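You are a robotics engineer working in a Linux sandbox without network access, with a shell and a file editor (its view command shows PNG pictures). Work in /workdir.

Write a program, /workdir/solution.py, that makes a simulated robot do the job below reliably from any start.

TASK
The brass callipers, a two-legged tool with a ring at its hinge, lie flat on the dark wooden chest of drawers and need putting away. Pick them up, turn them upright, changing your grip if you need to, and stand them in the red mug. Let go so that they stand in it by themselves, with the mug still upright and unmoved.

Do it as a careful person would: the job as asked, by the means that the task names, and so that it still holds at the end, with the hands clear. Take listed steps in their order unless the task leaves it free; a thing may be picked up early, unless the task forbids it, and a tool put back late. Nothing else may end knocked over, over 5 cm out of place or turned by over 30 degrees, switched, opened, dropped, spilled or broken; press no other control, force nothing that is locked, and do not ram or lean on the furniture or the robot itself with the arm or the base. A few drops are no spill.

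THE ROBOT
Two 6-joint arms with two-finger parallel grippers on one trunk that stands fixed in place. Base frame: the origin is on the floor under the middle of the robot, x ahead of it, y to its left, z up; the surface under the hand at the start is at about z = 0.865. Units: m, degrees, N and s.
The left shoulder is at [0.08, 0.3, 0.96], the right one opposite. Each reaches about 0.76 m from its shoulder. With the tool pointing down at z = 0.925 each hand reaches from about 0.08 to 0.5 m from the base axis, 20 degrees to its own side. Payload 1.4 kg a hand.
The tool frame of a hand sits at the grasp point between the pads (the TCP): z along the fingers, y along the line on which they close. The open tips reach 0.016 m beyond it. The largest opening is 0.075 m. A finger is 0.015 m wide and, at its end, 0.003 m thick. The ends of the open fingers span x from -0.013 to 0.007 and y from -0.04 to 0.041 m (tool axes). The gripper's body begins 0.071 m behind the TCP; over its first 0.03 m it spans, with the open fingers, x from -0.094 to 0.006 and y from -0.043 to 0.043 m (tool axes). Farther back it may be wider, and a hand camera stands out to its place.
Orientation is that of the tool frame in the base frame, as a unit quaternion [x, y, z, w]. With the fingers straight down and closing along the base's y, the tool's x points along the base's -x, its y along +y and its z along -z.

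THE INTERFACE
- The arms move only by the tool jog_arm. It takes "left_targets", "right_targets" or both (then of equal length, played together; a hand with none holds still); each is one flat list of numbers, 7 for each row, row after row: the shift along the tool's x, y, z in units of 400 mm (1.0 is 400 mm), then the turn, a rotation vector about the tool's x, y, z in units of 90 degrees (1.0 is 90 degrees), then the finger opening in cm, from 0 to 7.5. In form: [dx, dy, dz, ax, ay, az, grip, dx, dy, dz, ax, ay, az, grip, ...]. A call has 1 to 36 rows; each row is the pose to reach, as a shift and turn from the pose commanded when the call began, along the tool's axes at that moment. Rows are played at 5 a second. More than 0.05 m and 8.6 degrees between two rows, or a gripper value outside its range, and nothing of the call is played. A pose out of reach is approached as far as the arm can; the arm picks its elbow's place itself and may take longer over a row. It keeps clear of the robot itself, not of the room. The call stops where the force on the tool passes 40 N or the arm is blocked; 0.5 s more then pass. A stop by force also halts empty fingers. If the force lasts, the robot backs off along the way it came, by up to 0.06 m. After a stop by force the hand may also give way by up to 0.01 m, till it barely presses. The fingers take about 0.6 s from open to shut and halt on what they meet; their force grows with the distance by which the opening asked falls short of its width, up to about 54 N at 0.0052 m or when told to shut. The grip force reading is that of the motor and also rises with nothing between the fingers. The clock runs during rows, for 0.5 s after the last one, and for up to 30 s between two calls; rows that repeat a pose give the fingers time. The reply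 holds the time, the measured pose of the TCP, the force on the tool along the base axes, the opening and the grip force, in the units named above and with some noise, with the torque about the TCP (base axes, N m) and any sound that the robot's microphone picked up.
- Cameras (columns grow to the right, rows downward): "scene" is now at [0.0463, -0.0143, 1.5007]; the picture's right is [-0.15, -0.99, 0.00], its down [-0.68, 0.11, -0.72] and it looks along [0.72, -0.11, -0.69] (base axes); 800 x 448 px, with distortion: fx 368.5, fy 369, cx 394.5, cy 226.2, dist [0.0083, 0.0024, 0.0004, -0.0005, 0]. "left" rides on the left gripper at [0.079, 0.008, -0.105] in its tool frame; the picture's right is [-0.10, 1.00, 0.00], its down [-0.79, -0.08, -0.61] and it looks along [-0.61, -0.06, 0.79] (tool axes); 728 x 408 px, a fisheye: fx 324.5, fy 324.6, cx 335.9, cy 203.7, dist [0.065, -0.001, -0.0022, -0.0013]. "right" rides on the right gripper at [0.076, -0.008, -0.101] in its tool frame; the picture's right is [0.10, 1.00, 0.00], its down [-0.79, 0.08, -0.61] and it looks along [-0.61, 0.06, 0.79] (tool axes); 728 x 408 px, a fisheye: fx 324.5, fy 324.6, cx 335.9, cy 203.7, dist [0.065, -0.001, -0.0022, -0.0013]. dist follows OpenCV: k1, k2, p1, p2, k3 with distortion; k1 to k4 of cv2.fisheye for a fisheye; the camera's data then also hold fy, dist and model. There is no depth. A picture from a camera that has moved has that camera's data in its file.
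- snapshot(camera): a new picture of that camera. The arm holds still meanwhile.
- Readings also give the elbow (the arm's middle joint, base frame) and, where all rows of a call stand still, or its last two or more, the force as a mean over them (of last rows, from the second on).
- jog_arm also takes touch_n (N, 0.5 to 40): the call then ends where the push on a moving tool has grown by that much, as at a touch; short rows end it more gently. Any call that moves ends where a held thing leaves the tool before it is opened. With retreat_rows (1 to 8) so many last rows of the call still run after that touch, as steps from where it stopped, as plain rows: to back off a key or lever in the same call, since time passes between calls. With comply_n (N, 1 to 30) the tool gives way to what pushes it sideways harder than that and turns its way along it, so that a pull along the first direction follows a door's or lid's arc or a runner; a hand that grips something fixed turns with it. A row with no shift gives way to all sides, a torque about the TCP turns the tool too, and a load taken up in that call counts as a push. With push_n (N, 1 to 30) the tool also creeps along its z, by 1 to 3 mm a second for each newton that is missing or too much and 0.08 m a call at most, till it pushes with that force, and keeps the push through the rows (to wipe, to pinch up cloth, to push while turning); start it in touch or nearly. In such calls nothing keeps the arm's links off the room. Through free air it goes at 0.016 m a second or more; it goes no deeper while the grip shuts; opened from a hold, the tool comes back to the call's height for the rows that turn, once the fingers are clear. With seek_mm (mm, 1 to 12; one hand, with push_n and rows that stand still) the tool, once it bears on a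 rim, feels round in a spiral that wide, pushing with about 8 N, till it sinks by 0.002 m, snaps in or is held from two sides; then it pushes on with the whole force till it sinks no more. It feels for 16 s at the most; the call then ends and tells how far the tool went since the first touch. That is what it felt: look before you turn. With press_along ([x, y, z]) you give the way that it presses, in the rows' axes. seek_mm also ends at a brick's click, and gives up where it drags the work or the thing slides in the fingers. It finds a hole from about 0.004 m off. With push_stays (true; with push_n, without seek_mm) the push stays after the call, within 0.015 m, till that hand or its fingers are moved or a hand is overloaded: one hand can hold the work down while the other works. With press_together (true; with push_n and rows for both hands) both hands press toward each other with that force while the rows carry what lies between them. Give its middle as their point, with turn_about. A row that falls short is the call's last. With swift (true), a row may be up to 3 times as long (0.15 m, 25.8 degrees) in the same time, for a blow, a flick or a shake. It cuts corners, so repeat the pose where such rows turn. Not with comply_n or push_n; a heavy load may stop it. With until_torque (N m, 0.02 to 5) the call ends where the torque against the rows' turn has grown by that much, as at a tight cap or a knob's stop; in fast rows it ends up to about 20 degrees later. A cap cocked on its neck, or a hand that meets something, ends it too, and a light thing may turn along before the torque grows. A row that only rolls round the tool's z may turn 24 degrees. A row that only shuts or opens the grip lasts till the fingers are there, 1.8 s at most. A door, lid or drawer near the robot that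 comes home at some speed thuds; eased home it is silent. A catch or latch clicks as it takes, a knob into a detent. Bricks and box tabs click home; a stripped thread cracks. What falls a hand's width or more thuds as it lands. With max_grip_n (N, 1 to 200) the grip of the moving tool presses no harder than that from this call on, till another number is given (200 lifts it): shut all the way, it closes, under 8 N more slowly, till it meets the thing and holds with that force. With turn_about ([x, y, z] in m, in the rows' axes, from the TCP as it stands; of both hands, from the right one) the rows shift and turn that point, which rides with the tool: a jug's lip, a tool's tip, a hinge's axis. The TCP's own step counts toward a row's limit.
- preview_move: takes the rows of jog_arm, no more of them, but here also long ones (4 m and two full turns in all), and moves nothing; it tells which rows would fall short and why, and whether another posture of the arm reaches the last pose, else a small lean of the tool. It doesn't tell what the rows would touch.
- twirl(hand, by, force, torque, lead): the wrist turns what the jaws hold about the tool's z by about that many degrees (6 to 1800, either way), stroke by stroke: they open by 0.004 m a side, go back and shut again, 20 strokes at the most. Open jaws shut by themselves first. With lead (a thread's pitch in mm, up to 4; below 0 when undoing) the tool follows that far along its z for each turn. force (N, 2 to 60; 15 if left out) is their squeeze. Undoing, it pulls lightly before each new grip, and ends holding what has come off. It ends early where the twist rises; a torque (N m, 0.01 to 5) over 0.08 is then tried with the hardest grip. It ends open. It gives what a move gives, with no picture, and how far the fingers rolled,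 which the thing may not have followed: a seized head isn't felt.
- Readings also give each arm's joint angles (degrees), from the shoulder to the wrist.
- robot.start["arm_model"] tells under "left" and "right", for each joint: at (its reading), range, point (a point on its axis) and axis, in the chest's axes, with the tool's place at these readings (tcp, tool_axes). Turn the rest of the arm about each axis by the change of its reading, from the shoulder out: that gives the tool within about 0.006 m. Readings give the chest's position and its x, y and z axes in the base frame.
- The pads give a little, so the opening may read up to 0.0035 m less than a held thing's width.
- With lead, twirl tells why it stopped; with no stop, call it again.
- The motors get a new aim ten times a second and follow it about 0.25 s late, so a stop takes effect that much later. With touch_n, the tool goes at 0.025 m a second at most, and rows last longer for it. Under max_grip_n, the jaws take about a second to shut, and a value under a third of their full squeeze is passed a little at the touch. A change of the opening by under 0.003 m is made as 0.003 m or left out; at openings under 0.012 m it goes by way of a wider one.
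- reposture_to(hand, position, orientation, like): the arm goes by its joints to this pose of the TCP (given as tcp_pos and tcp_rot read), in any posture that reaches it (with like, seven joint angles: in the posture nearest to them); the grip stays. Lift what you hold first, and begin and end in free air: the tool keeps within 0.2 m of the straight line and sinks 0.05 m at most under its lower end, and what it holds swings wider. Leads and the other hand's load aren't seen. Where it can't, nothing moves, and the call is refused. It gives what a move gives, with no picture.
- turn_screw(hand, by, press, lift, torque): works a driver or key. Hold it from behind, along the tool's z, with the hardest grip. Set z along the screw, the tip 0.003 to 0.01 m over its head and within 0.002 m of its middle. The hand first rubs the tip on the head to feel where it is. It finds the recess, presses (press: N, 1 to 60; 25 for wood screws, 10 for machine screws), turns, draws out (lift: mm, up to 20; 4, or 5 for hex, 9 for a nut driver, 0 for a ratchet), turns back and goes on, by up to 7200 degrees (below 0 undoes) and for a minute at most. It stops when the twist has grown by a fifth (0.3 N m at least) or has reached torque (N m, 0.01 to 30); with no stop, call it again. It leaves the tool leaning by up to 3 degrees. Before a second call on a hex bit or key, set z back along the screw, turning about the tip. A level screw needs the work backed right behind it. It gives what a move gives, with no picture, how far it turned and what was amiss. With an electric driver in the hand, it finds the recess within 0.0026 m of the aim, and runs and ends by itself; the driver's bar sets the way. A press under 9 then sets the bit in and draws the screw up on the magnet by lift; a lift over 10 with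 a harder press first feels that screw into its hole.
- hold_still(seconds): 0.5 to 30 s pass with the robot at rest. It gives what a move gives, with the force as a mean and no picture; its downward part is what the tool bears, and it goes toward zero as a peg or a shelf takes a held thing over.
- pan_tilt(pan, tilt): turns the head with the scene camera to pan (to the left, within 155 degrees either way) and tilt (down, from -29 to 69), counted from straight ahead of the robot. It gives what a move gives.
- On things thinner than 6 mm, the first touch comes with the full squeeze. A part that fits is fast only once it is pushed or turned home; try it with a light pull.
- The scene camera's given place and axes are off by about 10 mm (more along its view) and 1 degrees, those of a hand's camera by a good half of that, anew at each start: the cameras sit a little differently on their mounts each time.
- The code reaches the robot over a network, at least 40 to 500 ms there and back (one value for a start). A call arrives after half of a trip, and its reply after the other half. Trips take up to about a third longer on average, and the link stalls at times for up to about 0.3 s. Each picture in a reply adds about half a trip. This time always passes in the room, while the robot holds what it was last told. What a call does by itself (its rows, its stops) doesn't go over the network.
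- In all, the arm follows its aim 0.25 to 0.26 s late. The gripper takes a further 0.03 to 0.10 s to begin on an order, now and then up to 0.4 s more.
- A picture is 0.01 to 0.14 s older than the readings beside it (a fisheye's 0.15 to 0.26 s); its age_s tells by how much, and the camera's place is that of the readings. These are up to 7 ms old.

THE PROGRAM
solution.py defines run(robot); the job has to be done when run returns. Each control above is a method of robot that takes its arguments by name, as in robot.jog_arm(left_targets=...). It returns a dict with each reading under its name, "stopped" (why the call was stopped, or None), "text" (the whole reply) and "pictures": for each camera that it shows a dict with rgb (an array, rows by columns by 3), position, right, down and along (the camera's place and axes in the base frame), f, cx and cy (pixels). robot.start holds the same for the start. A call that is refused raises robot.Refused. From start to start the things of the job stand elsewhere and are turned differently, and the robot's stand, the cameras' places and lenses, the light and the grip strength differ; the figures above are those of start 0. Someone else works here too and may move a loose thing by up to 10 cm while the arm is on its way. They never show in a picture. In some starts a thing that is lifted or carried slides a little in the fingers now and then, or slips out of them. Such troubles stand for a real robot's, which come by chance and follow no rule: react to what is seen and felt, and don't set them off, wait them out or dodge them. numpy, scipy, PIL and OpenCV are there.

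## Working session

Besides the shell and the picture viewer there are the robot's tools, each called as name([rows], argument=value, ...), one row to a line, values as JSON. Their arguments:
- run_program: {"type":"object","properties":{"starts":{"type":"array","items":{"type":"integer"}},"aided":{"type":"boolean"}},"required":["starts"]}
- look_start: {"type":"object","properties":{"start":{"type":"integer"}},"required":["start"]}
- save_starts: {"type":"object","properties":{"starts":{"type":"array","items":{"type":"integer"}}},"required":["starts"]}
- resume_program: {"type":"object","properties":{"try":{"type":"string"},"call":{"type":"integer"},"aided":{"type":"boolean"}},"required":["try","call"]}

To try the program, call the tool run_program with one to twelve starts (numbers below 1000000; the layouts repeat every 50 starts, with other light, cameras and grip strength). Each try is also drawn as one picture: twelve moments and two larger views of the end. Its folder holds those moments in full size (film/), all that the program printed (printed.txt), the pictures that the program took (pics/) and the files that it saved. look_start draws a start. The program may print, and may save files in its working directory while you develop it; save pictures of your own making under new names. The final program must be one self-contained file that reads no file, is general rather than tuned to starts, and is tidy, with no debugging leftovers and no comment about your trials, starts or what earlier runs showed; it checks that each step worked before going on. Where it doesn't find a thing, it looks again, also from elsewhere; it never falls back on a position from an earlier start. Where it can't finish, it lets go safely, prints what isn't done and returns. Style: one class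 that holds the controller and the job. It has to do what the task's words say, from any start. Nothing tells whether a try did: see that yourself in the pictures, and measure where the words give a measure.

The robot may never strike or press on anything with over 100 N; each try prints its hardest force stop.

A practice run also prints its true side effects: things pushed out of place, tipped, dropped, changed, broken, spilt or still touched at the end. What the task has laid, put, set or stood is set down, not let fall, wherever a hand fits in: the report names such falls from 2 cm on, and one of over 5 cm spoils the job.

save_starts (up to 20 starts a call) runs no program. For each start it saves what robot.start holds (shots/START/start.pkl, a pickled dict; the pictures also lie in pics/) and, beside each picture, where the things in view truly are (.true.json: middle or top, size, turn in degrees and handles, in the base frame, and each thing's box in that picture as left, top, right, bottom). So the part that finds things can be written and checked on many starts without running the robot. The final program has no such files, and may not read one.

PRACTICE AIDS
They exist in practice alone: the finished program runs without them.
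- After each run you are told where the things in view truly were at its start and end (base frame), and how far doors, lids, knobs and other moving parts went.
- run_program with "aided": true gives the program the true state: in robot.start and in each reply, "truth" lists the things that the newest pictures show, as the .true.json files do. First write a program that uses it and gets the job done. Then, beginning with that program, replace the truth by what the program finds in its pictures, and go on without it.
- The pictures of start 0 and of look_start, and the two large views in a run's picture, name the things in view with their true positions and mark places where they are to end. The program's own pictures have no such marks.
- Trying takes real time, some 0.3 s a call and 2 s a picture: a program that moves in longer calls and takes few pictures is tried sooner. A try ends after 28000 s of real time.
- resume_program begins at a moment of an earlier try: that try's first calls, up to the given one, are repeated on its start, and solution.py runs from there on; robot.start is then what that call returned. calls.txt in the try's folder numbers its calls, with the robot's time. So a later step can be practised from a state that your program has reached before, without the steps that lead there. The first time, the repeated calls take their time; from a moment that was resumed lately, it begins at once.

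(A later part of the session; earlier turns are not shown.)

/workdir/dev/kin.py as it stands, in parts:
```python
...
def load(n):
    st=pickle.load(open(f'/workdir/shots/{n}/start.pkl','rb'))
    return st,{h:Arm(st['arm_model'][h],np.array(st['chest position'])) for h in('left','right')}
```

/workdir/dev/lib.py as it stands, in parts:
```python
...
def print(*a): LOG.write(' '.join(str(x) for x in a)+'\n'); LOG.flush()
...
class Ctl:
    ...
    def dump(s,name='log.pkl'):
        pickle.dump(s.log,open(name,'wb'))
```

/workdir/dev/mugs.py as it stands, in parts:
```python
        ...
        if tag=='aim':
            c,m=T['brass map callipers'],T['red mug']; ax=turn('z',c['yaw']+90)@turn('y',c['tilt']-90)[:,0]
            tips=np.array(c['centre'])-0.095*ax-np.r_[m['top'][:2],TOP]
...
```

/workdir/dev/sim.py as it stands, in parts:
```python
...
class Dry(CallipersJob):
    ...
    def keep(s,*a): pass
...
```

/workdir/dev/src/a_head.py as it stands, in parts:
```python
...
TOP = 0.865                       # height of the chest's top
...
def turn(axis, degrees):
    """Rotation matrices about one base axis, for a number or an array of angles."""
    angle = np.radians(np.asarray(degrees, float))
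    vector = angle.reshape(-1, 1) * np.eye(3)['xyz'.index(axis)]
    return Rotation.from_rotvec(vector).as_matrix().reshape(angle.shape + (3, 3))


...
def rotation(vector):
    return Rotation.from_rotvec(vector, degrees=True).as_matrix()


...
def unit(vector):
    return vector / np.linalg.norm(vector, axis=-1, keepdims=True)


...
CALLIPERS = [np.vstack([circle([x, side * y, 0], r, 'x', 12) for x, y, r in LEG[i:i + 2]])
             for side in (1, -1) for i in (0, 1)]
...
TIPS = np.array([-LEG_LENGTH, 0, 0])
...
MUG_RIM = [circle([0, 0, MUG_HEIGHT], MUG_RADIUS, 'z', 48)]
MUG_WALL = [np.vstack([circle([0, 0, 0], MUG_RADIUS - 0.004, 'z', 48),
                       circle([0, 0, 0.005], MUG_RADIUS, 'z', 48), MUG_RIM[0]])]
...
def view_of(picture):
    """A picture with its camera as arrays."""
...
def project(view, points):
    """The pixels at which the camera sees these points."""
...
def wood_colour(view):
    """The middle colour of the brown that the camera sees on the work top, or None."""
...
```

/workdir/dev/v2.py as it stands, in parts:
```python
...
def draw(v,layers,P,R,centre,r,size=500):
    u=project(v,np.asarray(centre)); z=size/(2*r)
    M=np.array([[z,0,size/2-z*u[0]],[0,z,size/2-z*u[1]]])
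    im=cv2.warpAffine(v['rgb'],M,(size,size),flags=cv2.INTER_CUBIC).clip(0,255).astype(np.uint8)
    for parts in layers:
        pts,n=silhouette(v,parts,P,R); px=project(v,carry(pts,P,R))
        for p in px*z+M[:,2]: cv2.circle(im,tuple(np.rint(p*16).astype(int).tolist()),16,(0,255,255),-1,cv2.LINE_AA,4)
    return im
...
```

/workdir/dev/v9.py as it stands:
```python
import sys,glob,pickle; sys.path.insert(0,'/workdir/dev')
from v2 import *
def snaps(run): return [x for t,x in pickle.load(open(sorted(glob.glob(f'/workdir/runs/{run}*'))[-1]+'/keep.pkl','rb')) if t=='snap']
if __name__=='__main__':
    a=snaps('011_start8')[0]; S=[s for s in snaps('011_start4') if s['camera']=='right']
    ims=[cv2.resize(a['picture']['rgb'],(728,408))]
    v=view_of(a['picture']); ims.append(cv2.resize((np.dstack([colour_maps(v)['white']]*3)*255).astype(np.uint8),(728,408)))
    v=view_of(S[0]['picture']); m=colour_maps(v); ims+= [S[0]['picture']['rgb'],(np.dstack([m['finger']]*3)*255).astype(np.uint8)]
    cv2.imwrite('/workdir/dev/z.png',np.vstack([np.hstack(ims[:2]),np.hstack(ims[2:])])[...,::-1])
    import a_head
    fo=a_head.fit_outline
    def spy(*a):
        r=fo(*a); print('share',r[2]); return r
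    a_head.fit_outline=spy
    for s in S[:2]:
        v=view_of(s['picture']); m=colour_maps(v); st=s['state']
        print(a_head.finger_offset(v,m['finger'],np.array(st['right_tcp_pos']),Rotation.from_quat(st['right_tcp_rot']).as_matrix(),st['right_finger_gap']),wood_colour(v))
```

```bash
cd /workdir; grep -n -E "SETBACK" runs/020_start103/log.txt; n=$(grep -n -E "SETBACK" runs/020_start103/log.txt | tail -1 | cut -d: -f1); tail -n +$n runs/020_start103/log.txt | tail -110 | cut -c1-190
```

```text
74:SETBACK stopped in row 6 (right hand): the held thing left the tool; the commanded pose is now the measured one
SETBACK stopped in row 6 (right hand): the held thing left the tool; the commanded pose is now the measured one
#48 t70 r at 508 -183 1010.8 lag 0 0 0 r0.0 g0.0 
#49 t71 r at 508 -183 1010.8 lag 0 0 0 r0.0 g45.6 
#50 t72 r at 507 -184 1037.6 lag -1 -1 -3 r0.3 g45.6 
#51 t75 r at 252 -361 991.9 lag 3 -1 2 r0.9 g45.6 
#52 snap scene [0.511, -0.184, 0.87] y-97 t90 [0.564, 0.09]
mug 0.850 [0.5674, 0.0873, 0.865] [53.7, 7.9, 0.0]mm (0.607, 1.000)
edge 0.410 shelf [0.54, 0.19]
standing 0.292 [25.0, 26.0, 90.0, -5.0]
lying 0.540 [0.5528, -0.1899, 0.87] -6.181 1.000
#53 t79 r at 447 -181 942.2 lag -2 -2 2 r0.3 g45.6 
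#54 snap scene [0.511, -0.184, 0.87] y-97 t90 [0.564, 0.09]
mug 0.880 [0.5676, 0.0874, 0.865] [50.9, -18.0, 0.0]mm (0.593, 1.000)
#55 snap right [0.511, -0.184, 0.87] y-97 t90 [0.564, 0.09]
inspect 0.670 [0.5489, -0.1911, 0.8646] [1.0, 1.8, -2.7] 0.978
agree [-1.3, -1.0, -0.0]mm -2.654
#56 t81 r at 548 -191 901.5 lag -0 1 6 r0.7 g45.6 
#57 t82 r at 548 -192 895.4 lag -1 1 5 r0.5 g45.6 
#58 snap right [0.511, -0.184, 0.87] y-97 t90 [0.564, 0.09]
follow 0.760 [0.5461, -0.189, 0.8689] [-5.2, 3.5, 1.0]mm [0.1238, -0.1647, -0.2688] 0.487
#59 t83 r at 542 -192 882.5 lag -2 -2 -8 r1.4 g45.6 
#60 t84 r at 541 -191 881.8 lag -2 -1 13 r0.4 g45.6 
#61 t85 r at 542 -191 881.2 lag -2 -2 16 r0.4 g45.6 
#62 t86 r at 542 -191 882.0 lag -2 -1 6 r0.5 g45.6 
#63 snap right [0.511, -0.184, 0.87] y-97 t90 [0.564, 0.09]
follow 0.750 [0.544, -0.1868, 0.8715] [-2.1, 2.1, 0.3]mm [0.0325, -0.7114, 0.2971] 0.485
miss [1.3, 4.4, -0.5]mm
#64 t87 r at 542 -192 881.7 lag -2 -2 6 r0.4 g20.7 
#65 t89 r at 544 -192 918.0 lag -0 -2 -8 r1.0 g20.7 
#66 snap right [0.513, -0.186, 0.904] y-100 t87 [0.564, 0.09]
gripped [0.9, 0.1, 0.7]mm [-2.6, -0.8, 3.7] 0.488
#67 t93 r at 542 -188 1055.4 lag -2 1 0 r0.8 g20.7 
#68 snap right [0.545, -0.19, 1.024] y-100 t9 [0.564, 0.09]
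gripped [1.0, -0.3, 0.8]mm [-2.6, -0.9, 3.7] 0.488
#69 t96 r at 581 90 1135.1 lag -2 -2 3 r0.7 g20.4 
posts (((75, 42), (70, 33), (70, 42)), ((40, 33), (40, 42), (45, 33)))
#70 snap right [0.584, 0.095, 1.1] y-71 t11 [0.564, 0.09]
gripped [2.0, -0.1, 1.6]mm [-6.7, -1.7, 8.9] 0.490
#71 snap scene [0.584, 0.095, 1.1] y-71 t11 [0.564, 0.09]
mug 0.870 [0.5659, 0.0867, 0.865] [24.6, -20.1, 0.0]mm (0.584, 0.926)
held scene [-1.9, 9.0, 0.0]mm [8.0, -3.4, -0.9] 0.266
#72 t97 r at 579 92 1131.6 lag -1 -2 -3 r0.9 g20.4 
posts (((70, 42), (65, 42), (60, 33)), ((40, 33), (40, 42), (45, 33)))
#73 snap right [0.584, 0.091, 1.096] y-77 t12 [0.564, 0.09]
gripped [-0.2, 0.8, -0.2]mm [-0.04, -0.2661, 0.0607] 0.492
#74 snap scene [0.584, 0.091, 1.096] y-77 t12 [0.564, 0.09]
mug 0.850 [0.5649, 0.0867, 0.865] [9.9, -11.8, 0.0]mm (0.592, 0.719)
held scene [-5.9, 29.3, -12.0]mm [3.8, -1.7, -0.5] 0.031
#75 t100 l at 447 268 1066.8 lag 2 2 -1 r1.1 g75.0 
#76 snap left [0.584, 0.092, 1.096] y-77 t12 [0.564, 0.09]
mug 0.960 [0.5649, 0.093, 0.8713] [1.4, -3.3, 0.0] (0.649, 1.000)
held left [7.2, 2.1, -5.3]mm [1.2, -2.7, 7.1] 0.683
#77 t102 l at 354 192 1119.5 lag 4 -1 -5 r0.6 g75.0 
#78 snap left [0.584, 0.092, 1.096] y-77 t12 [0.564, 0.09]
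mug 0.950 [0.5639, 0.0893, 0.8782] [1.2, -1.8, 0.0] (0.640, 0.961)
held left [-2.6, -3.2, 11.0]mm [-4.6, -7.3, -1.3] 0.757
aim [10.9, -24.8, 38.4]mm error [19.7, -16.3, -3.6]mm lean [0.1859, 0.0794, 0.9793]
#79 t104 r at 560 111 1131.0 lag -1 -2 2 r0.6 g20.4 
#80 t105 r at 559 112 1129.8 lag -2 -3 1 r0.7 g20.4 
#81 snap right [0.564, 0.111, 1.095] y-77 t12 [0.564, 0.09]
gripped [-0.3, 0.7, -0.3]mm [-0.1759, -0.4344, 0.1726] 0.494
#82 snap scene [0.564, 0.111, 1.094] y-77 t12 [0.564, 0.09]
mug 0.620 [0.5638, 0.0871, 0.865] [-12.9, -8.7, -0.0]mm (0.381, 0.129)
#83 t106 l at 353 191 1120.5 lag 4 -1 -4 r0.6 g75.0 
#84 snap left [0.564, 0.111, 1.094] y-77 t12 [0.564, 0.09]
mug 0.950 [0.564, 0.0894, 0.877] [1.3, -2.0, 0.0] (0.635, 1.000)
held left [-2.0, 3.1, 11.1]mm [1.5, 9.1, -5.6] 0.716
#85 t108 l at 445 265 1067.2 lag 0 -1 -0 r0.5 g75.0 
#86 snap left [0.564, 0.111, 1.094] y-77 t12 [0.564, 0.09]
mug 0.940 [0.5654, 0.0953, 0.8718] [1.4, -3.2, 0.0] (0.641, 1.000)
held left [-0.4, -1.0, -11.5]mm [3.9, -1.0, 6.0] 0.632
aim [0.5, 0.6, 38.2]mm error [20.6, -16.0, -2.0]mm lean [0.1859, 0.0784, 0.9794]
#87 t109 r at 559 112 1116.2 lag -1 -1 -1 r0.9 g20.4 
#88 t110 r at 559 112 1101.5 lag -1 -0 -3 r1.1 g20.4 
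#89 t111 r at 558 112 1090.5 lag -2 0 -2 r1.0 g20.4 
#90 t112 r at 558 111 1085.4 lag -2 0 5 r0.3 g20.4 
#91 t113 r at 558 111 1075.2 lag -3 0 6 r0.5 g20.4 
#92 snap right [0.562, 0.111, 1.04] y-77 t11 [0.564, 0.09]
gripped [-0.2, 0.8, -0.2]mm [-0.6296, 0.0912, 0.8566] 0.488
#93 t115 r at 559 113 1051.3 lag -2 2 9 r1.1 g20.4 
#94 t116 r at 558 115 1027.9 lag -3 6 11 r1.9 g20.1 
#95 t117 r at 557 115 1023.0 lag -5 9 6 r1.9 g20.1 
#96 t118 r at 557 113 1019.1 lag -6 12 1 r1.8 g20.1 
#97 t119 r at 558 108 1012.8 lag -6 10 -6 r1.7 g20.1 
#98 t120 r at 559 108 1012.3 lag -6 10 -2 r1.5 g20.1 
#99 t121 r at 558 107 1011.6 lag -6 9 1 r1.6 g20.1 
#100 t122 r at 558 107 1011.8 lag -6 9 -3 r1.6 g20.1 
floor 0.008
#101 t123 r at 562 104 1011.7 lag -3 6 -3 r1.2 g50.1 
#102 t126 r at 488 81 1023.4 lag 1 2 -6 r0.7 g50.1 
#103 snap left [0.586, 0.117, 0.952] y-106 t29 [0.565, 0.09]
mug 0.940 [0.5677, 0.0949, 0.8709] [1.7, -3.5, 0.0] (0.513, 0.934)
standing 0.683 [75.0, 24.0, 90.0, -5.0]
#104 t129 l at 255 359 990.9 lag 5 -1 1 r0.5 g75.0 
#105 t132 r at 249 -359 988.9 lag -0 0 -1 r0.4 g50.1 
#106 snap scene [0.586, 0.117, 0.952] y-106 t29 [0.565, 0.09]
mug 0.840 [0.5669, 0.0863, 0.865] [59.8, 12.7, 0.0]mm (0.585, 0.935)
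edge 0.409 shelf [0.539, 0.188]
standing 0.468 [130.0, 6.0, -24.0, -5.0]
lying 0.280 [0.711, 0.1437, 0.8701] 10.438 0.520
cpu 21.618
```

```bash
cd /workdir; ls runs/020_start103/pics | tail -12; ls runs/020_start103/film; cat > dev/v11.py <<'E'
import sys; sys.path.insert(0,'/workdir/dev')
from v9 import *
S={s['n']:s for s in snaps('020_start103')}
ims=[]
for n in (76,78,84,86,103,106):
    v=view_of(S[n]['picture']); c=project(v,np.array([0.565,0.09,1.0])).astype(int); r=130 if S[n]['camera']!='scene' else 70
    im=np.pad(S[n]['picture']['rgb'],((200,200),(200,200),(0,0)))[c[1]+200-r:c[1]+200+r,c[0]+200-r:c[0]+200+r]
    ims.append(cv2.resize(im,(500,500),interpolation=cv2.INTER_CUBIC))
cv2.imwrite('/workdir/dev/z.png',np.vstack([np.hstack(ims[:3]),np.hstack(ims[3:])])[...,::-1])
E
python3 dev/v11.py; cat dev/v2.py | head -30
```

```text
094_scene.json
094_scene.png
096_left.json
096_left.png
098_left.json
098_left.png
105_right.json
105_right.png
118_left.json
118_left.png
121_scene.json
121_scene.png
00_0s.png
01_18s.png
02_21s.png
03_37s.png
04_50s.png
05_62s.png
06_75s.png
07_85s.png
08_96s.png
09_105s.png
10_117s.png
11_132s.png
import sys,time,pickle,json; sys.path.insert(0,'/workdir/dev/src')
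from a_head import *
def draw(v,layers,P,R,centre,r,size=500):
    u=project(v,np.asarray(centre)); z=size/(2*r)
    M=np.array([[z,0,size/2-z*u[0]],[0,z,size/2-z*u[1]]])
    im=cv2.warpAffine(v['rgb'],M,(size,size),flags=cv2.INTER_CUBIC).clip(0,255).astype(np.uint8)
    for parts in layers:
        pts,n=silhouette(v,parts,P,R); px=project(v,carry(pts,P,R))
        for p in px*z+M[:,2]: cv2.circle(im,tuple(np.rint(p*16).astype(int).tolist()),16,(0,255,255),-1,cv2.LINE_AA,4)
    return im
if __name__=='__main__':
  ims=[]
  for run,ids in (('003_start0',(3,6,9)),('006_start4',(2,6,20)),('008_start4',(12,14,17,19,23))):
    L=pickle.load(open(f'/workdir/runs/{run}/log.pkl','rb'))
    for i in ids:
        r=L[i][1]; v=view_of(r['pictures']['right']); m=colour_maps(v); t=[x for x in r['truth'] if 'callip' in x['name']][0]
        y0=t['yaw']+90; h=np.array(t['centre'])+0.04*turn('z',y0)[:,0]
        sc,p,yaw=search_callipers(v,m['brass'],(h[0]-.06,h[0]+.06),(h[1]-.06,h[1]+.06),y0+np.arange(-30,31,2))
        if p is None: print(run,i,'none'); continue
        P,R,sh=fit_outline(v,[(m['brass'],CALLIPERS)],p,turn('z',yaw),[.02,.02,.012,3,3,5],(12,10,7,5,3,2))
        print(run,i,'%.2f'%sc,np.round((p-h)*1000),yaw-y0,np.round((P-h)*1000,1),np.round(rotation_vector(R@turn('z',-y0)),1),np.round(sh,2))
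        c=P-0.045*R[:,0]; ext=np.linalg.norm(project(v,P+0.05*R[:,0])-project(v,P-0.135*R[:,0]))
        ims.append(draw(v,[CALLIPERS],P,R,c,min(170,ext*0.62),400))
  while len(ims)%4: ims.append(ims[0]*0)
  cv2.imwrite('/workdir/dev/z.png',np.vstack([np.hstack(ims[i:i+4]) for i in range(0,len(ims),4)])[...,::-1])
```

View /workdir/dev/z.png

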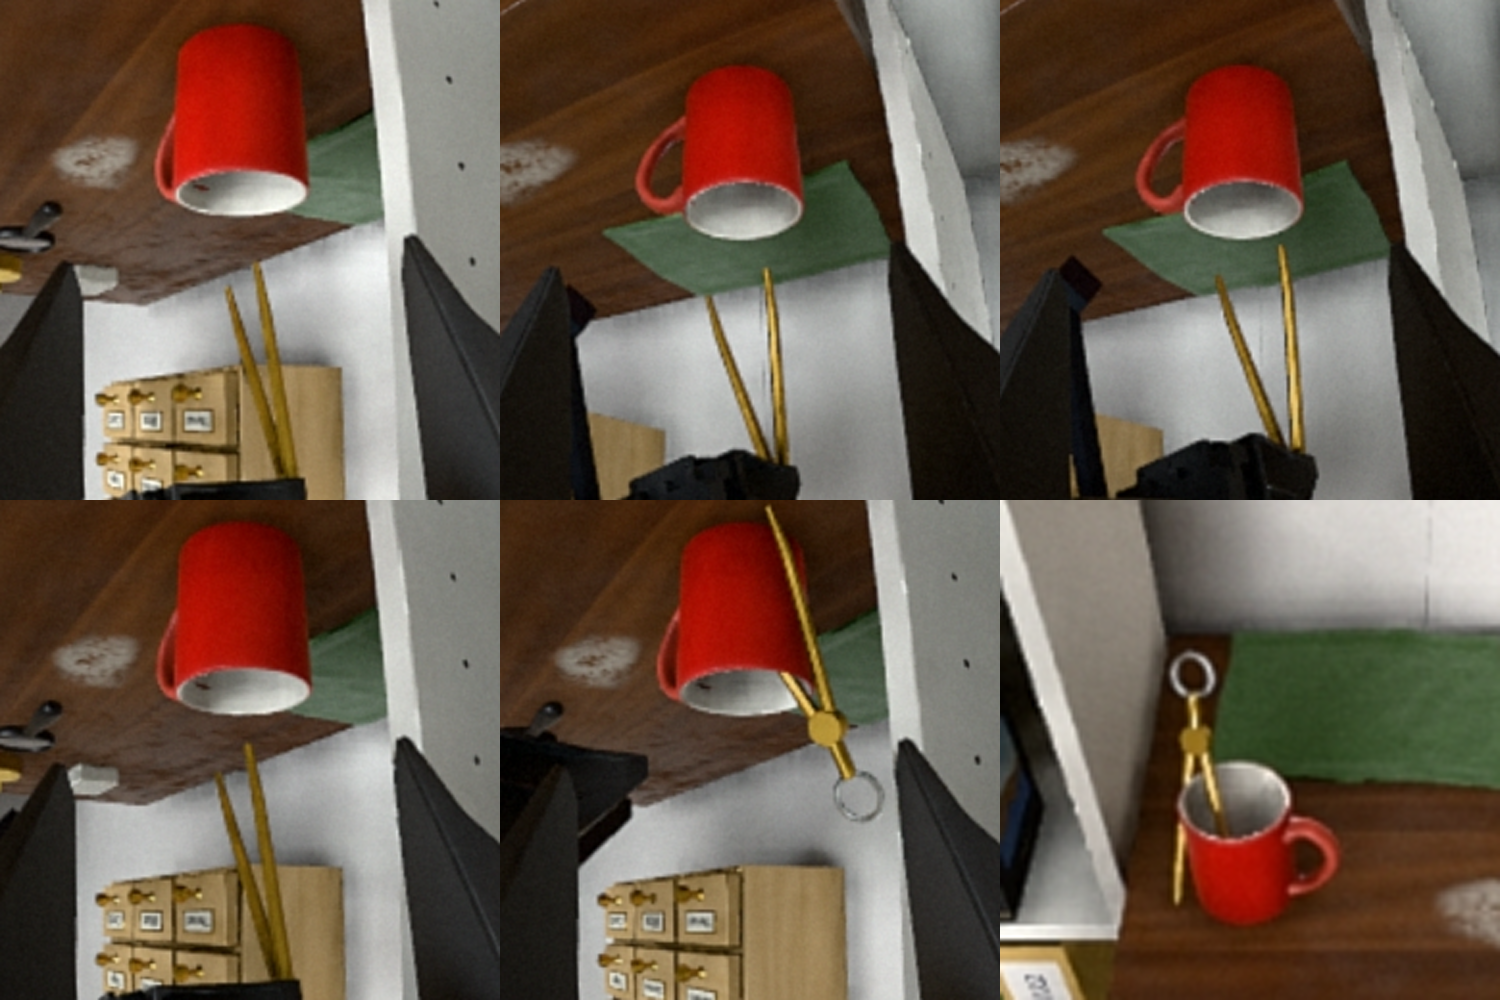

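```bash
cd /workdir; cat > dev/ends.py <<'E'
import sys,glob,pickle; sys.path.insert(0,'/workdir/dev')
from v9 import *
ims=[]
for d in sorted(sum([glob.glob('/workdir/runs/'+p+'*') for p in sys.argv[1:]],[])):
    S=[x for t,x in pickle.load(open(d+'/keep.pkl','rb')) if t=='snap']; T={}
    for s in S: T.update({t['name']:t for t in s['truth'] or []})
    s=[s for s in S if s['camera']=='scene'][-1]
    c,m=T['brass map callipers'],T['red mug']
    print(d[-12:],'%.0f z%.3f t%d'%(1000*np.hypot(c['centre'][0]-m['top'][0],c['centre'][1]-m['top'][1]),c['centre'][2],c['tilt']),end=' | ')
    v=view_of(s['picture']); p=project(v,np.r_[m['top'][:2],0.96]).astype(int); r=65
    im=np.pad(s['picture']['rgb'],((200,200),(200,200),(0,0)))[p[1]+200-r:p[1]+200+r,p[0]+200-r:p[0]+200+r]
    im=cv2.resize(im,(180,180),interpolation=cv2.INTER_CUBIC); cv2.putText(im,d.split('start')[1],(2,14),0,0.5,(255,255,0),1); ims.append(im)
while len(ims)%10: ims.append(ims[0]*0)
cv2.imwrite('/workdir/dev/z.png',np.vstack([np.hstack(ims[i:i+10]) for i in range(0,len(ims),10)])[...,::-1])
E
python3 dev/ends.py 015 016 017 018 019 020
```

```text
s/015_start0 26 z0.956 t28 | s/015_start1 26 z0.956 t28 | s/015_start2 26 z0.956 t28 | s/015_start4 27 z0.956 t28 | s/015_start5 26 z0.956 t29 | s/015_start7 27 z0.956 t28 | /016_start10 27 z0.956 t28 | /016_start12 26 z0.956 t28 | /016_start13 26 z0.956 t28 | /016_start14 27 z0.956 t29 | /016_start15 26 z0.956 t29 | s/016_start6 26 z0.956 t28 | s/016_start8 26 z0.956 t28 | s/016_start9 27 z0.956 t28 | /017_start16 26 z0.956 t28 | /017_start17 27 z0.956 t28 | /017_start18 27 z0.956 t28 | /017_start19 26 z0.956 t29 | /017_start20 27 z0.956 t28 | /017_start21 26 z0.956 t28 | /017_start22 27 z0.956 t28 | /017_start28 27 z0.956 t29 | /018_start11 27 z0.956 t29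 | /018_start23 26 z0.956 t28 | /018_start24 26 z0.956 t29 | /018_start25 27 z0.956 t29 | /018_start26 27 z0.956 t28 | /018_start27 27 z0.956 t28 | /018_start29 27 z0.956 t28 | s/018_start3 27 z0.956 t28 | /019_start50 27 z0.956 t28 | /019_start52 27 z0.956 t28 | /019_start54 26 z0.956 t29 | /019_start57 26 z0.956 t29 | /019_start62 27 z0.956 t29 | /019_start66 26 z0.956 t28 | /019_start68 27 z0.956 t29 | /019_start71 26 z0.956 t28 | 020_start101 27 z0.956 t28 | 020_start103 34 z0.952 t29 | 020_start105 27 z0.956 t28 | 020_start108 26 z0.956 t28 | 020_start109 26 z0.956 t28 | 020_start110 27 z0.956 t28 | 020_start113 26 z0.956 t28 | 020_start115 26 z0.956 t28 | 020_start117 27 z0.956 t28 | 020_start122 334 z0.005 t90 | 020_start125 26 z0.956 t28 | 020_start127 26 z0.956 t28 | 
```

View /workdir/dev/z.png

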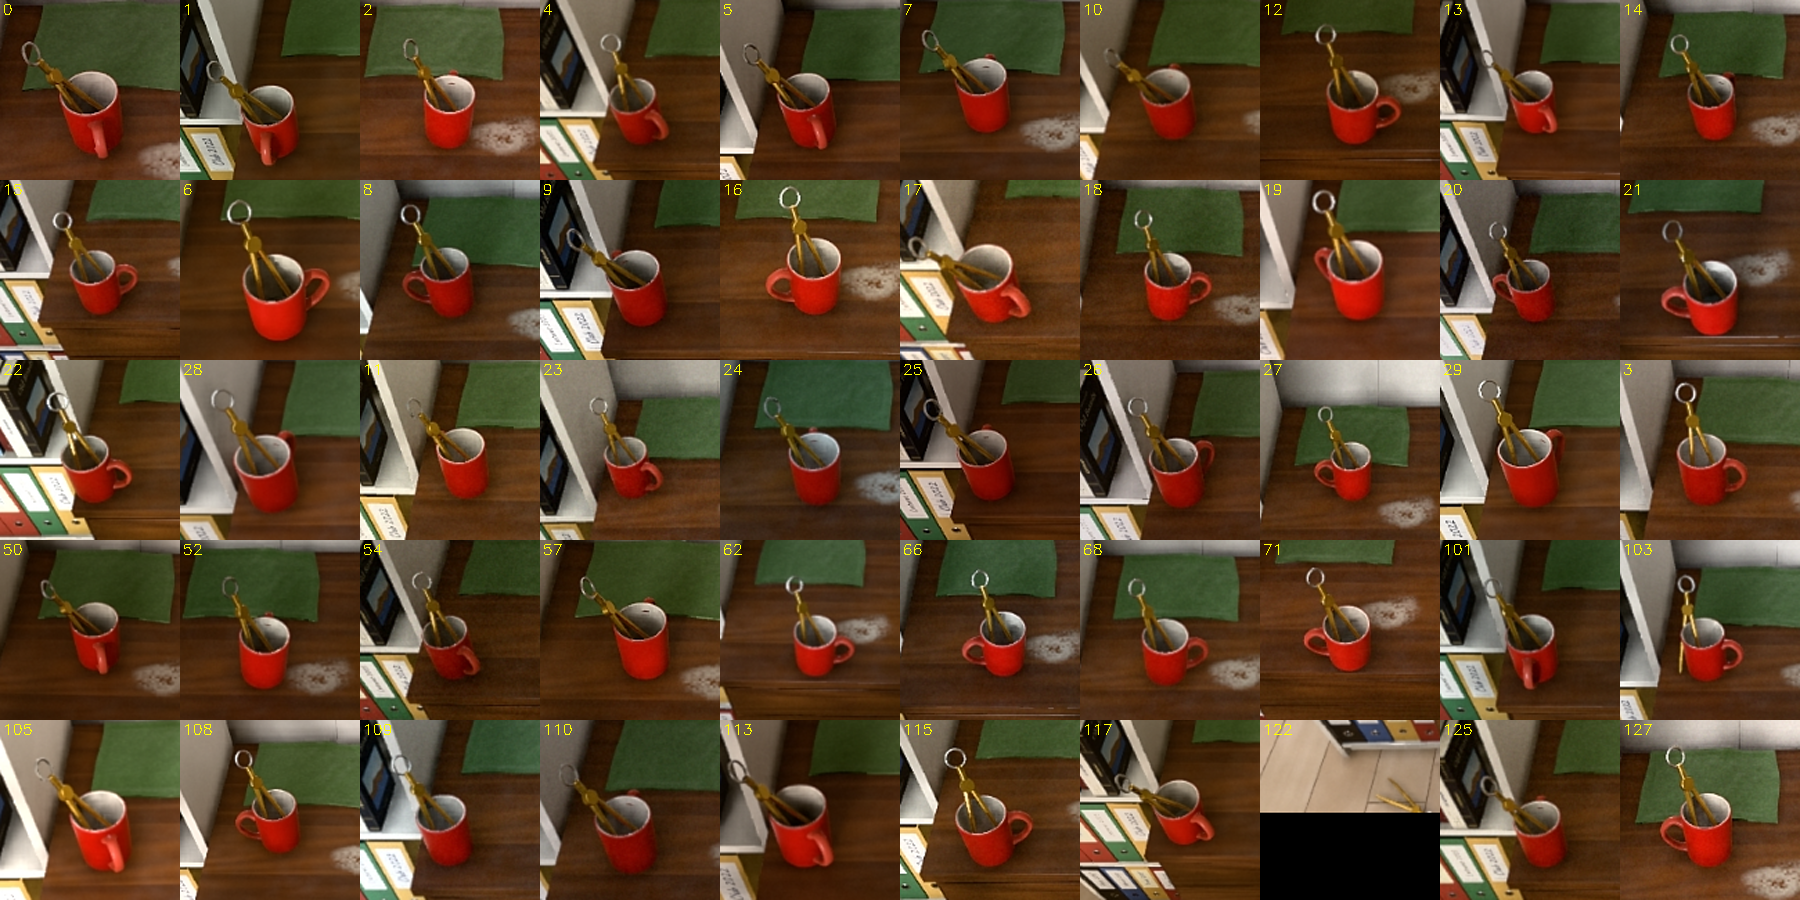

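```bash
cd /workdir; cat > dev/v12.py <<'E'
import sys; sys.path.insert(0,'/workdir/dev')
from v9 import *
K=pickle.load(open(sorted(glob.glob('/workdir/runs/'+sys.argv[1]))[-1]+'/keep.pkl','rb'))
ims=[];T={}
for t,x in K:
    if t=='snap': s=x; T.update({t['name']:t for t in x['truth'] or []})
    if t=='fit' and x[5] is not None:
        cam,p,R,h,ax,mug=x; v=view_of(s['picture']); v['pos'],v['rot']=p,R
        c,m=T['brass map callipers'],T['red mug']
        tips=h+ax@TIPS; ray=unit(tips-p); ac=unit(np.cross(ray,ax[:,0]))
        print(s['n'],cam,'tips-mug',((tips-mug)*1000).round(1),'centre-mug',((h-0.0345*ax[:,0]-mug)*1000).round(1),'true',((np.array(c['centre'])-np.r_[m['top'][:2],TOP])*1000).round(),c['yaw'],c['tilt'],'ray',ray.round(2),'across',ac.round(2),'x',ax[:,0].round(2),'y',ax[:,1].round(2))
        im=draw(v,[CALLIPERS],h,ax,tips,110,500); im2=draw(v,[MUG_WALL,MUG_RIM],mug,np.eye(3),tips,110,500)
        ims.append(np.maximum(im,im2))
ims=ims[-6:]
while len(ims)<6: ims.append(ims[0]*0)
cv2.imwrite('/workdir/dev/z.png',np.vstack([np.hstack(ims[:3]),np.hstack(ims[3:])])[...,::-1])
E
python3 dev/v12.py 020_start103
```

```text
71 scene tips-mug [ -0.4   6.8 142.7] centre-mug [ 11.7   0.8 236.8] true [ 20.   5. 235.] -71.0 11 ray [ 0.73  0.16 -0.66] across [ 0.14 -0.99 -0.08] x [ 0.13 -0.06  0.99] y [-0.35  0.93  0.1 ]
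74 scene tips-mug [ -3.6  27.6 125. ] centre-mug [ 11.3  28.8 218.8] true [ 20.   1. 231.] -77.0 12 ray [ 0.71  0.19 -0.68] across [ 0.23 -0.97 -0.02] x [0.16 0.01 0.99] y [-0.37  0.93  0.05]
76 left tips-mug [  9.5   0.5 131.7] centre-mug [ 21.9   7.9 225.6] true [ 20.   2. 231.] -77.0 12 ray [ 0.51 -0.82 -0.26] across [-0.81 -0.56  0.15] x [0.13 0.08 0.99] y [-0.49  0.87 -0.01]
78 left tips-mug [ -0.3  -4.8 148. ] centre-mug [  5.7  10.  241.6] true [ 20.   2. 231.] -77.0 12 ray [ 0.8  -0.46 -0.38] across [-0.42 -0.89  0.17] x [0.06 0.16 0.99] y [-0.34  0.93 -0.13]
84 left tips-mug [  0.    4.6 142.7] centre-mug [ 32.6   7.3 231.9] true [  0.  21. 229.] -77.0 12 ray [ 0.81 -0.43 -0.4 ] across [-0.4  -0.9   0.17] x [0.34 0.03 0.94] y [-0.27  0.96  0.07]
86 left tips-mug [  1.7   0.6 120.1] centre-mug [ 17.2   3.4 213.8] true [  0.  21. 229.] -77.0 12 ray [ 0.5  -0.81 -0.3 ] across [-0.82 -0.56  0.15] x [0.16 0.03 0.99] y [-0.46  0.89  0.05]
```

View /workdir/dev/z.png

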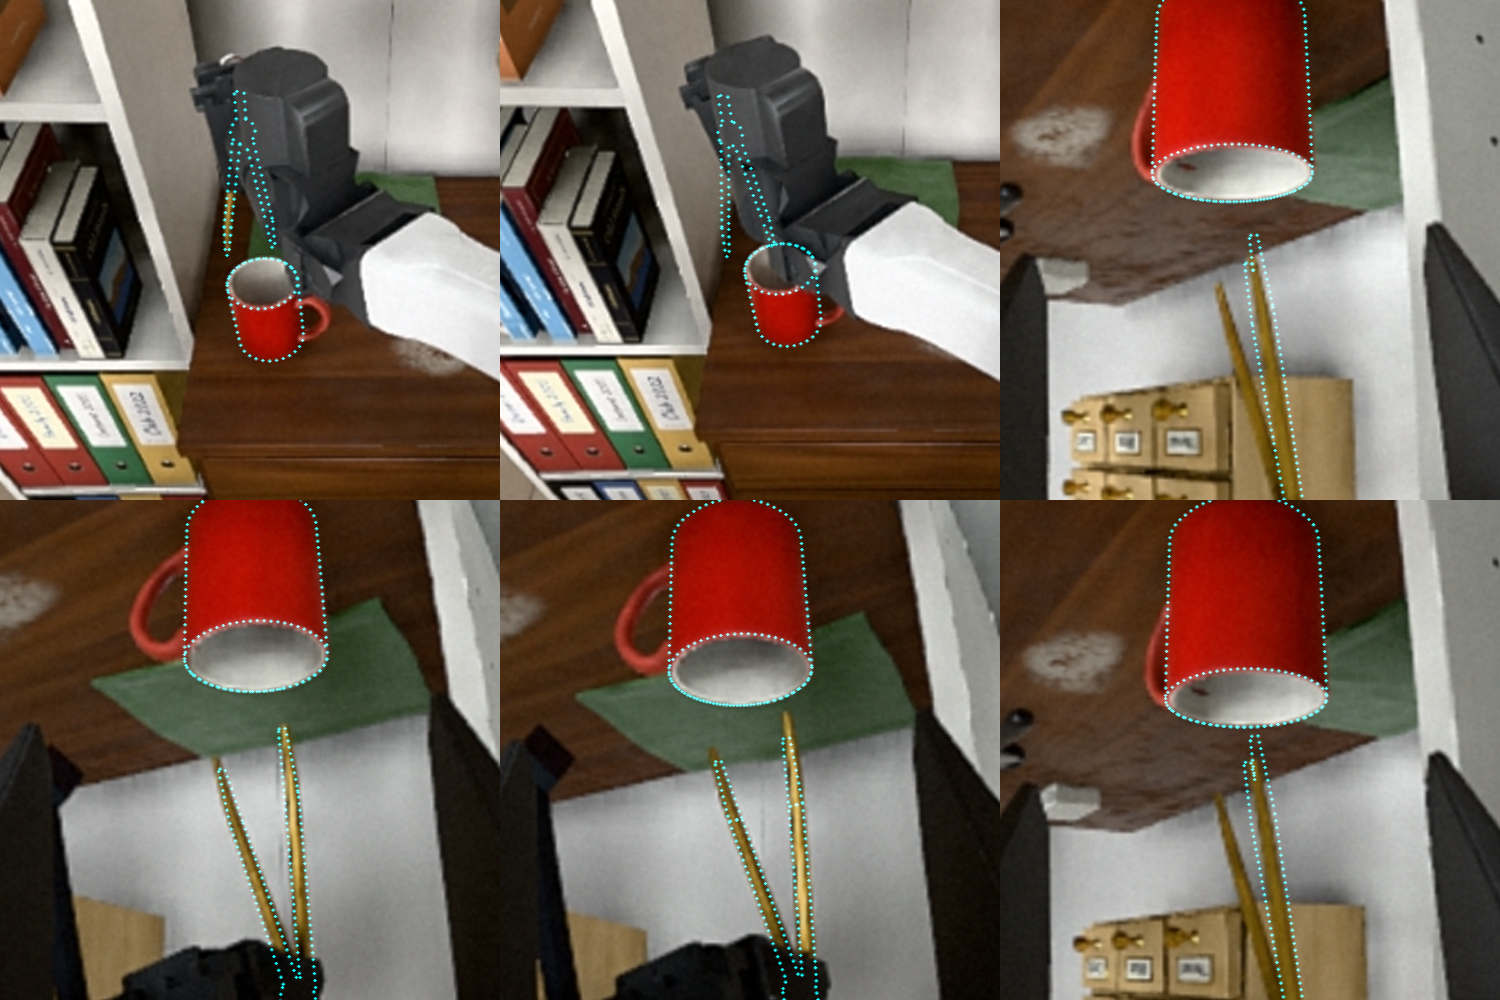

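```bash
cd /workdir; cat > dev/held_data.py <<'E'
import sys,re; sys.path.insert(0,'/workdir/dev')
from v9 import *
D=[]
for d in sorted(sum([glob.glob('/workdir/runs/'+p+'*') for p in sys.argv[1:]],[])):
    if 'start122' in d and '020' in d: pass
    K=pickle.load(open(d+'/keep.pkl','rb')); H=[l for l in open(d+'/log.txt') if l.startswith('held')]; k=0; T={}; wood={}; grp=0
    for t,x in K:
        if t=='aim': grp+=1
        if t=='snap':
            s=x; T.update({t['name']:t for t in x['truth'] or []})
            w=wood_colour(view_of(s['picture']))
            if w is not None: wood[s['camera']]=w
        if t=='fit' and x[5] is not None:
            cam,p,R,h,ax,mug=x; l=H[k]; k+=1
            a=re.findall(r'\[([^\]]*)\](mm)?',l); dv,rv=[np.array(eval(b))/(1000 if mm else 1) for b,mm in a]
            c,m=T['brass map callipers'],T['red mug']; tax=turn('z',c['yaw']+90)@turn('y',c['tilt']-90)[:,0]
            true=np.array(c['centre'])-0.095*tax-np.r_[m['top'][:2],TOP]+mug
            if np.linalg.norm(np.r_[m['top'][:2],TOP]-mug)>0.06: continue
            D.append(dict(run=d[-12:],n=s['n'],grp=grp,cam=cam,pic=s['picture'],pos=p,rot=R,wood=wood.get(cam,(80.,45.,15.)),tips=h+ax@TIPS-dv,axes=rotation(rv).T@ax,old=h+ax@TIPS,oldax=ax,share=float(l.split()[-1]),true=true,tax=tax,mug=mug))
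pickle.dump(D,open('/tmp/held.pkl','wb')); print(len(D))
E
python3 dev/held_data.py 015 016 017 018 019 020
cat > dev/held_old.py <<'E'
import sys; sys.path.insert(0,'/workdir/dev')
from v9 import *
D=pickle.load(open('/tmp/held.pkl','rb'))
for cam in ('scene','hand'):
    E=[]
    for x in D:
        if (x['cam']=='scene')!=(cam=='scene') or x['share']<0.4: continue
        ray=unit(x['true']-x['pos']); ac=unit(np.cross(ray,x['tax'])); up=np.cross(ac,ray); e=(x['old']-x['true'])*1000
        ang=np.degrees(np.arcsin(abs(unit(ray*[1,1,0])@x['axes'][:,1])))
        E.append((e@ac,e@up,x['share'],ang,np.degrees(np.arcsin(-ray[2])),(x['tips']-x['true'])@ac*1000,(x['tips']-x['true'])@up*1000))
        if abs(e@ac)>4 or (cam=='hand' and abs(e@up)>7): print(x['run'],x['n'],cam,np.round(E[-1],1))
    E=np.array(E); print(cam,len(E),'of',sum((x['cam']=='scene')==(cam=='scene') for x in D)); print(np.percentile(E,[0,5,50,95,100],axis=0).round(2))
E
python3 dev/held_old.py
```

```text
330
/016_start12 45 scene [ 6.6  1.6  0.5 28.1 48.7 -2.8  5.1]
/016_start12 53 scene [ 7.2  0.8  0.5 27.  49.3  3.9  3.5]
/017_start16 108 scene [ 4.2 18.   0.6 36.2 47.9 -1.5 20.2]
/017_start17 63 scene [-4.2  1.4  0.6 73.6 50.7 -2.5 -1.7]
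/017_start20 52 scene [-7.2  1.3  0.6 26.2 45.7 -0.4 -1.4]
/017_start20 60 scene [-7.1 -1.7  0.5 27.  46.1 -5.3 -2.5]
/018_start23 63 scene [-5.1  1.4  0.4 14.7 40.8 12.6  1.3]
/018_start24 50 scene [-8.9  2.5  0.8 57.7 46.6  3.3  4.2]
/018_start26 92 scene [ 4.2  4.4  0.5 26.7 47.   3.4  8.3]
/018_start27 49 scene [-5.6  5.5  0.6 28.9 42.9  6.8  5.3]
/019_start62 111 scene [ 9.2  4.   0.4 28.3 48.5 -7.3  3.7]
/019_start62 119 scene [ 8.7  5.5  0.4 26.6 49.6  4.8  5. ]
020_start109 108 scene [ 5.9  5.3  0.7 57.9 43.7 -2.1 -3.3]
020_start109 165 scene [ 7.4 -2.2  0.5 23.1 43.6 -0.6 -9.5]
020_start109 179 scene [ 8.   3.7  0.4 22.9 44.8  6.3  0.7]
020_start115 54 scene [10.4  4.4  0.4 25.8 45.7  5.6 -3.5]
020_start127 44 scene [-4.7  5.1  0.6 27.7 41.9 14.3 -0.8]
scene 71 of 89
[[ -8.88 -13.61   0.4   14.73  40.75 -15.46 -13.61]
 [ -5.34  -3.83   0.42  24.01  41.73  -7.26  -5.94]
 [  0.25   1.89   0.6   35.68  45.73   0.17   1.32]
 [  7.72   8.19   0.77  71.79  51.25  12.08   9.88]
 [ 10.43  18.     0.86  74.6   54.49  16.62  20.19]]
s/015_start4 91 hand [-0.5  8.5  0.8 85.8 21.1 -0.7  6.4]
/016_start12 49 hand [ 4.9 -4.8  0.8 40.5 17.  -0.9 12.4]
/016_start12 55 hand [ 5.8 -1.5  0.8 39.4 17.8  3.4  3.7]
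s/016_start9 59 hand [ -4.7  -0.1   0.7  60.7  22.  -20.3  -1.6]
/017_start16 54 hand [ 1.6 10.2  0.5 87.7 16.8 18.3 18.1]
/017_start16 77 hand [-5.3 -0.2  0.6 83.1 27.  -1.8  9.4]
/017_start16 90 hand [ 2.5  7.2  0.5 87.  25.1 18.2 13.1]
/017_start16 100 hand [-5.1 16.   0.5 84.6 26.9  2.2  8.2]
/017_start20 56 hand [-6.8 -0.8  0.8 42.5 14.7 -0.6 -3.3]
/017_start21 53 hand [ -2.1 -11.3   0.7  87.8  23.4   4.1  -1.6]
/017_start22 183 hand [-1.2 13.4  0.6 83.6 17.9  6.6 22. ]
/018_start23 65 hand [-4.6 13.   0.8 80.8 17.7 -0.1  1.4]
/018_start23 75 hand [-5.  15.9  0.8 81.  19.7 -3.7  5.2]
/018_start24 54 hand [-7.5  1.6  0.8 58.4 16.   3.4  6.5]
/018_start24 60 hand [-8.   1.   0.8 59.5 17.3 -5.8  2. ]
/018_start26 88 hand [-1.9 12.9  0.6 89.6 27.6  1.1  4.2]
/018_start27 51 hand [-4.2  2.6  0.7 84.7 16.3  1.6  6.2]
/018_start27 53 hand [-6.1  0.8  0.9 37.2 16.3  6.1  4.9]
/018_start27 59 hand [-7.2 -0.8  0.8 39.  18.7 -4.5  3.8]
/018_start27 61 hand [-5.4  0.2  0.8 84.8 18.7 -4.6  3. ]
s/018_start3 75 hand [-6.3 -6.7  0.7 89.1 16.9 -1.1 -4.6]
s/018_start3 77 hand [ 4.6  2.8  0.7 48.6 25.8 -7.7 -3.8]
s/018_start3 84 hand [ 3.7  8.7  0.7 47.4 26.8  4.2  0.8]
/019_start54 48 hand [ 4.1 -9.3  0.7 38.1 13.3 16.2  0.9]
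/019_start54 53 hand [ 4.2  1.2  0.8 39.8 17.5  3.5 -1. ]
/019_start54 63 hand [ 4.2 -1.6  0.8 39.5 16.9  3.6  1.5]
/019_start62 115 hand [ 6.8 -5.8  0.8 39.3 16.5 -3.9 12.1]
/019_start62 121 hand [ 7.   0.3  0.8 38.1 17.5  3.7  4. ]
/019_start62 123 hand [-1.1  7.7  0.7 85.3 26.4 -0.4  5.7]
/019_start62 128 hand [-1.2  8.   0.8 85.7 26.9 -0.9 10. ]
/019_start62 130 hand [ 7.6  0.5  0.8 37.1 17.9  6.8  7.6]
020_start101 74 hand [  1.9 -11.8   0.8  76.7  18.   -2.6   2.8]
020_start101 88 hand [  1.5 -12.1   0.9  81.3  13.1   3.7   0.3]
020_start103 76 hand [-10.   -3.8   0.7  81.4  14.3  -1.9  -0.7]
020_start103 78 hand [ 3.9  8.7  0.8 51.  23.9 -1.5 -0.4]
020_start103 84 hand [ 3.7 15.6  0.7 49.7 26.2  4.3  6.9]
020_start103 86 hand [-11.9  -6.5   0.6  81.8  15.8 -10.5   4.4]
020_start109 110 hand [-5.   4.6  0.7 68.9 22.3 -5.  -6.6]
020_start115 56 hand [-4.2 -9.3  0.7 88.7 20.7 -0.4 -3.8]
020_start115 58 hand [ 6.1 -3.8  0.8 45.6 13.   4.  -6. ]
020_start115 64 hand [ 4.5  4.8  0.8 44.8 14.8  4.5 -6.6]
020_start115 66 hand [-4.2  5.1  0.7 89.2 22.8 -4.6 -2.4]
020_start115 73 hand [ 6.   2.8  0.8 45.2 16.7  6.   1.7]
020_start117 63 hand [ 0.4 -7.5  0.8 60.2 27.2 -0.2  1. ]
020_start122 115 hand [ 0.7 13.1  0.6 85.9 16.8 19.2 23.1]
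hand 240 of 241
[[-11.86 -12.07   0.46  36.91  -4.23 -20.26 -12.24]
 [ -5.01  -3.82   0.61  39.19  13.01  -5.79  -6.57]
 [ -0.36   1.49   0.77  67.47  19.19   0.63   2.92]
 [  3.93   7.72   0.85  88.79  27.63  16.19  14.19]
 [  7.59  16.04   0.9   89.71  31.07  25.08  23.53]]
```

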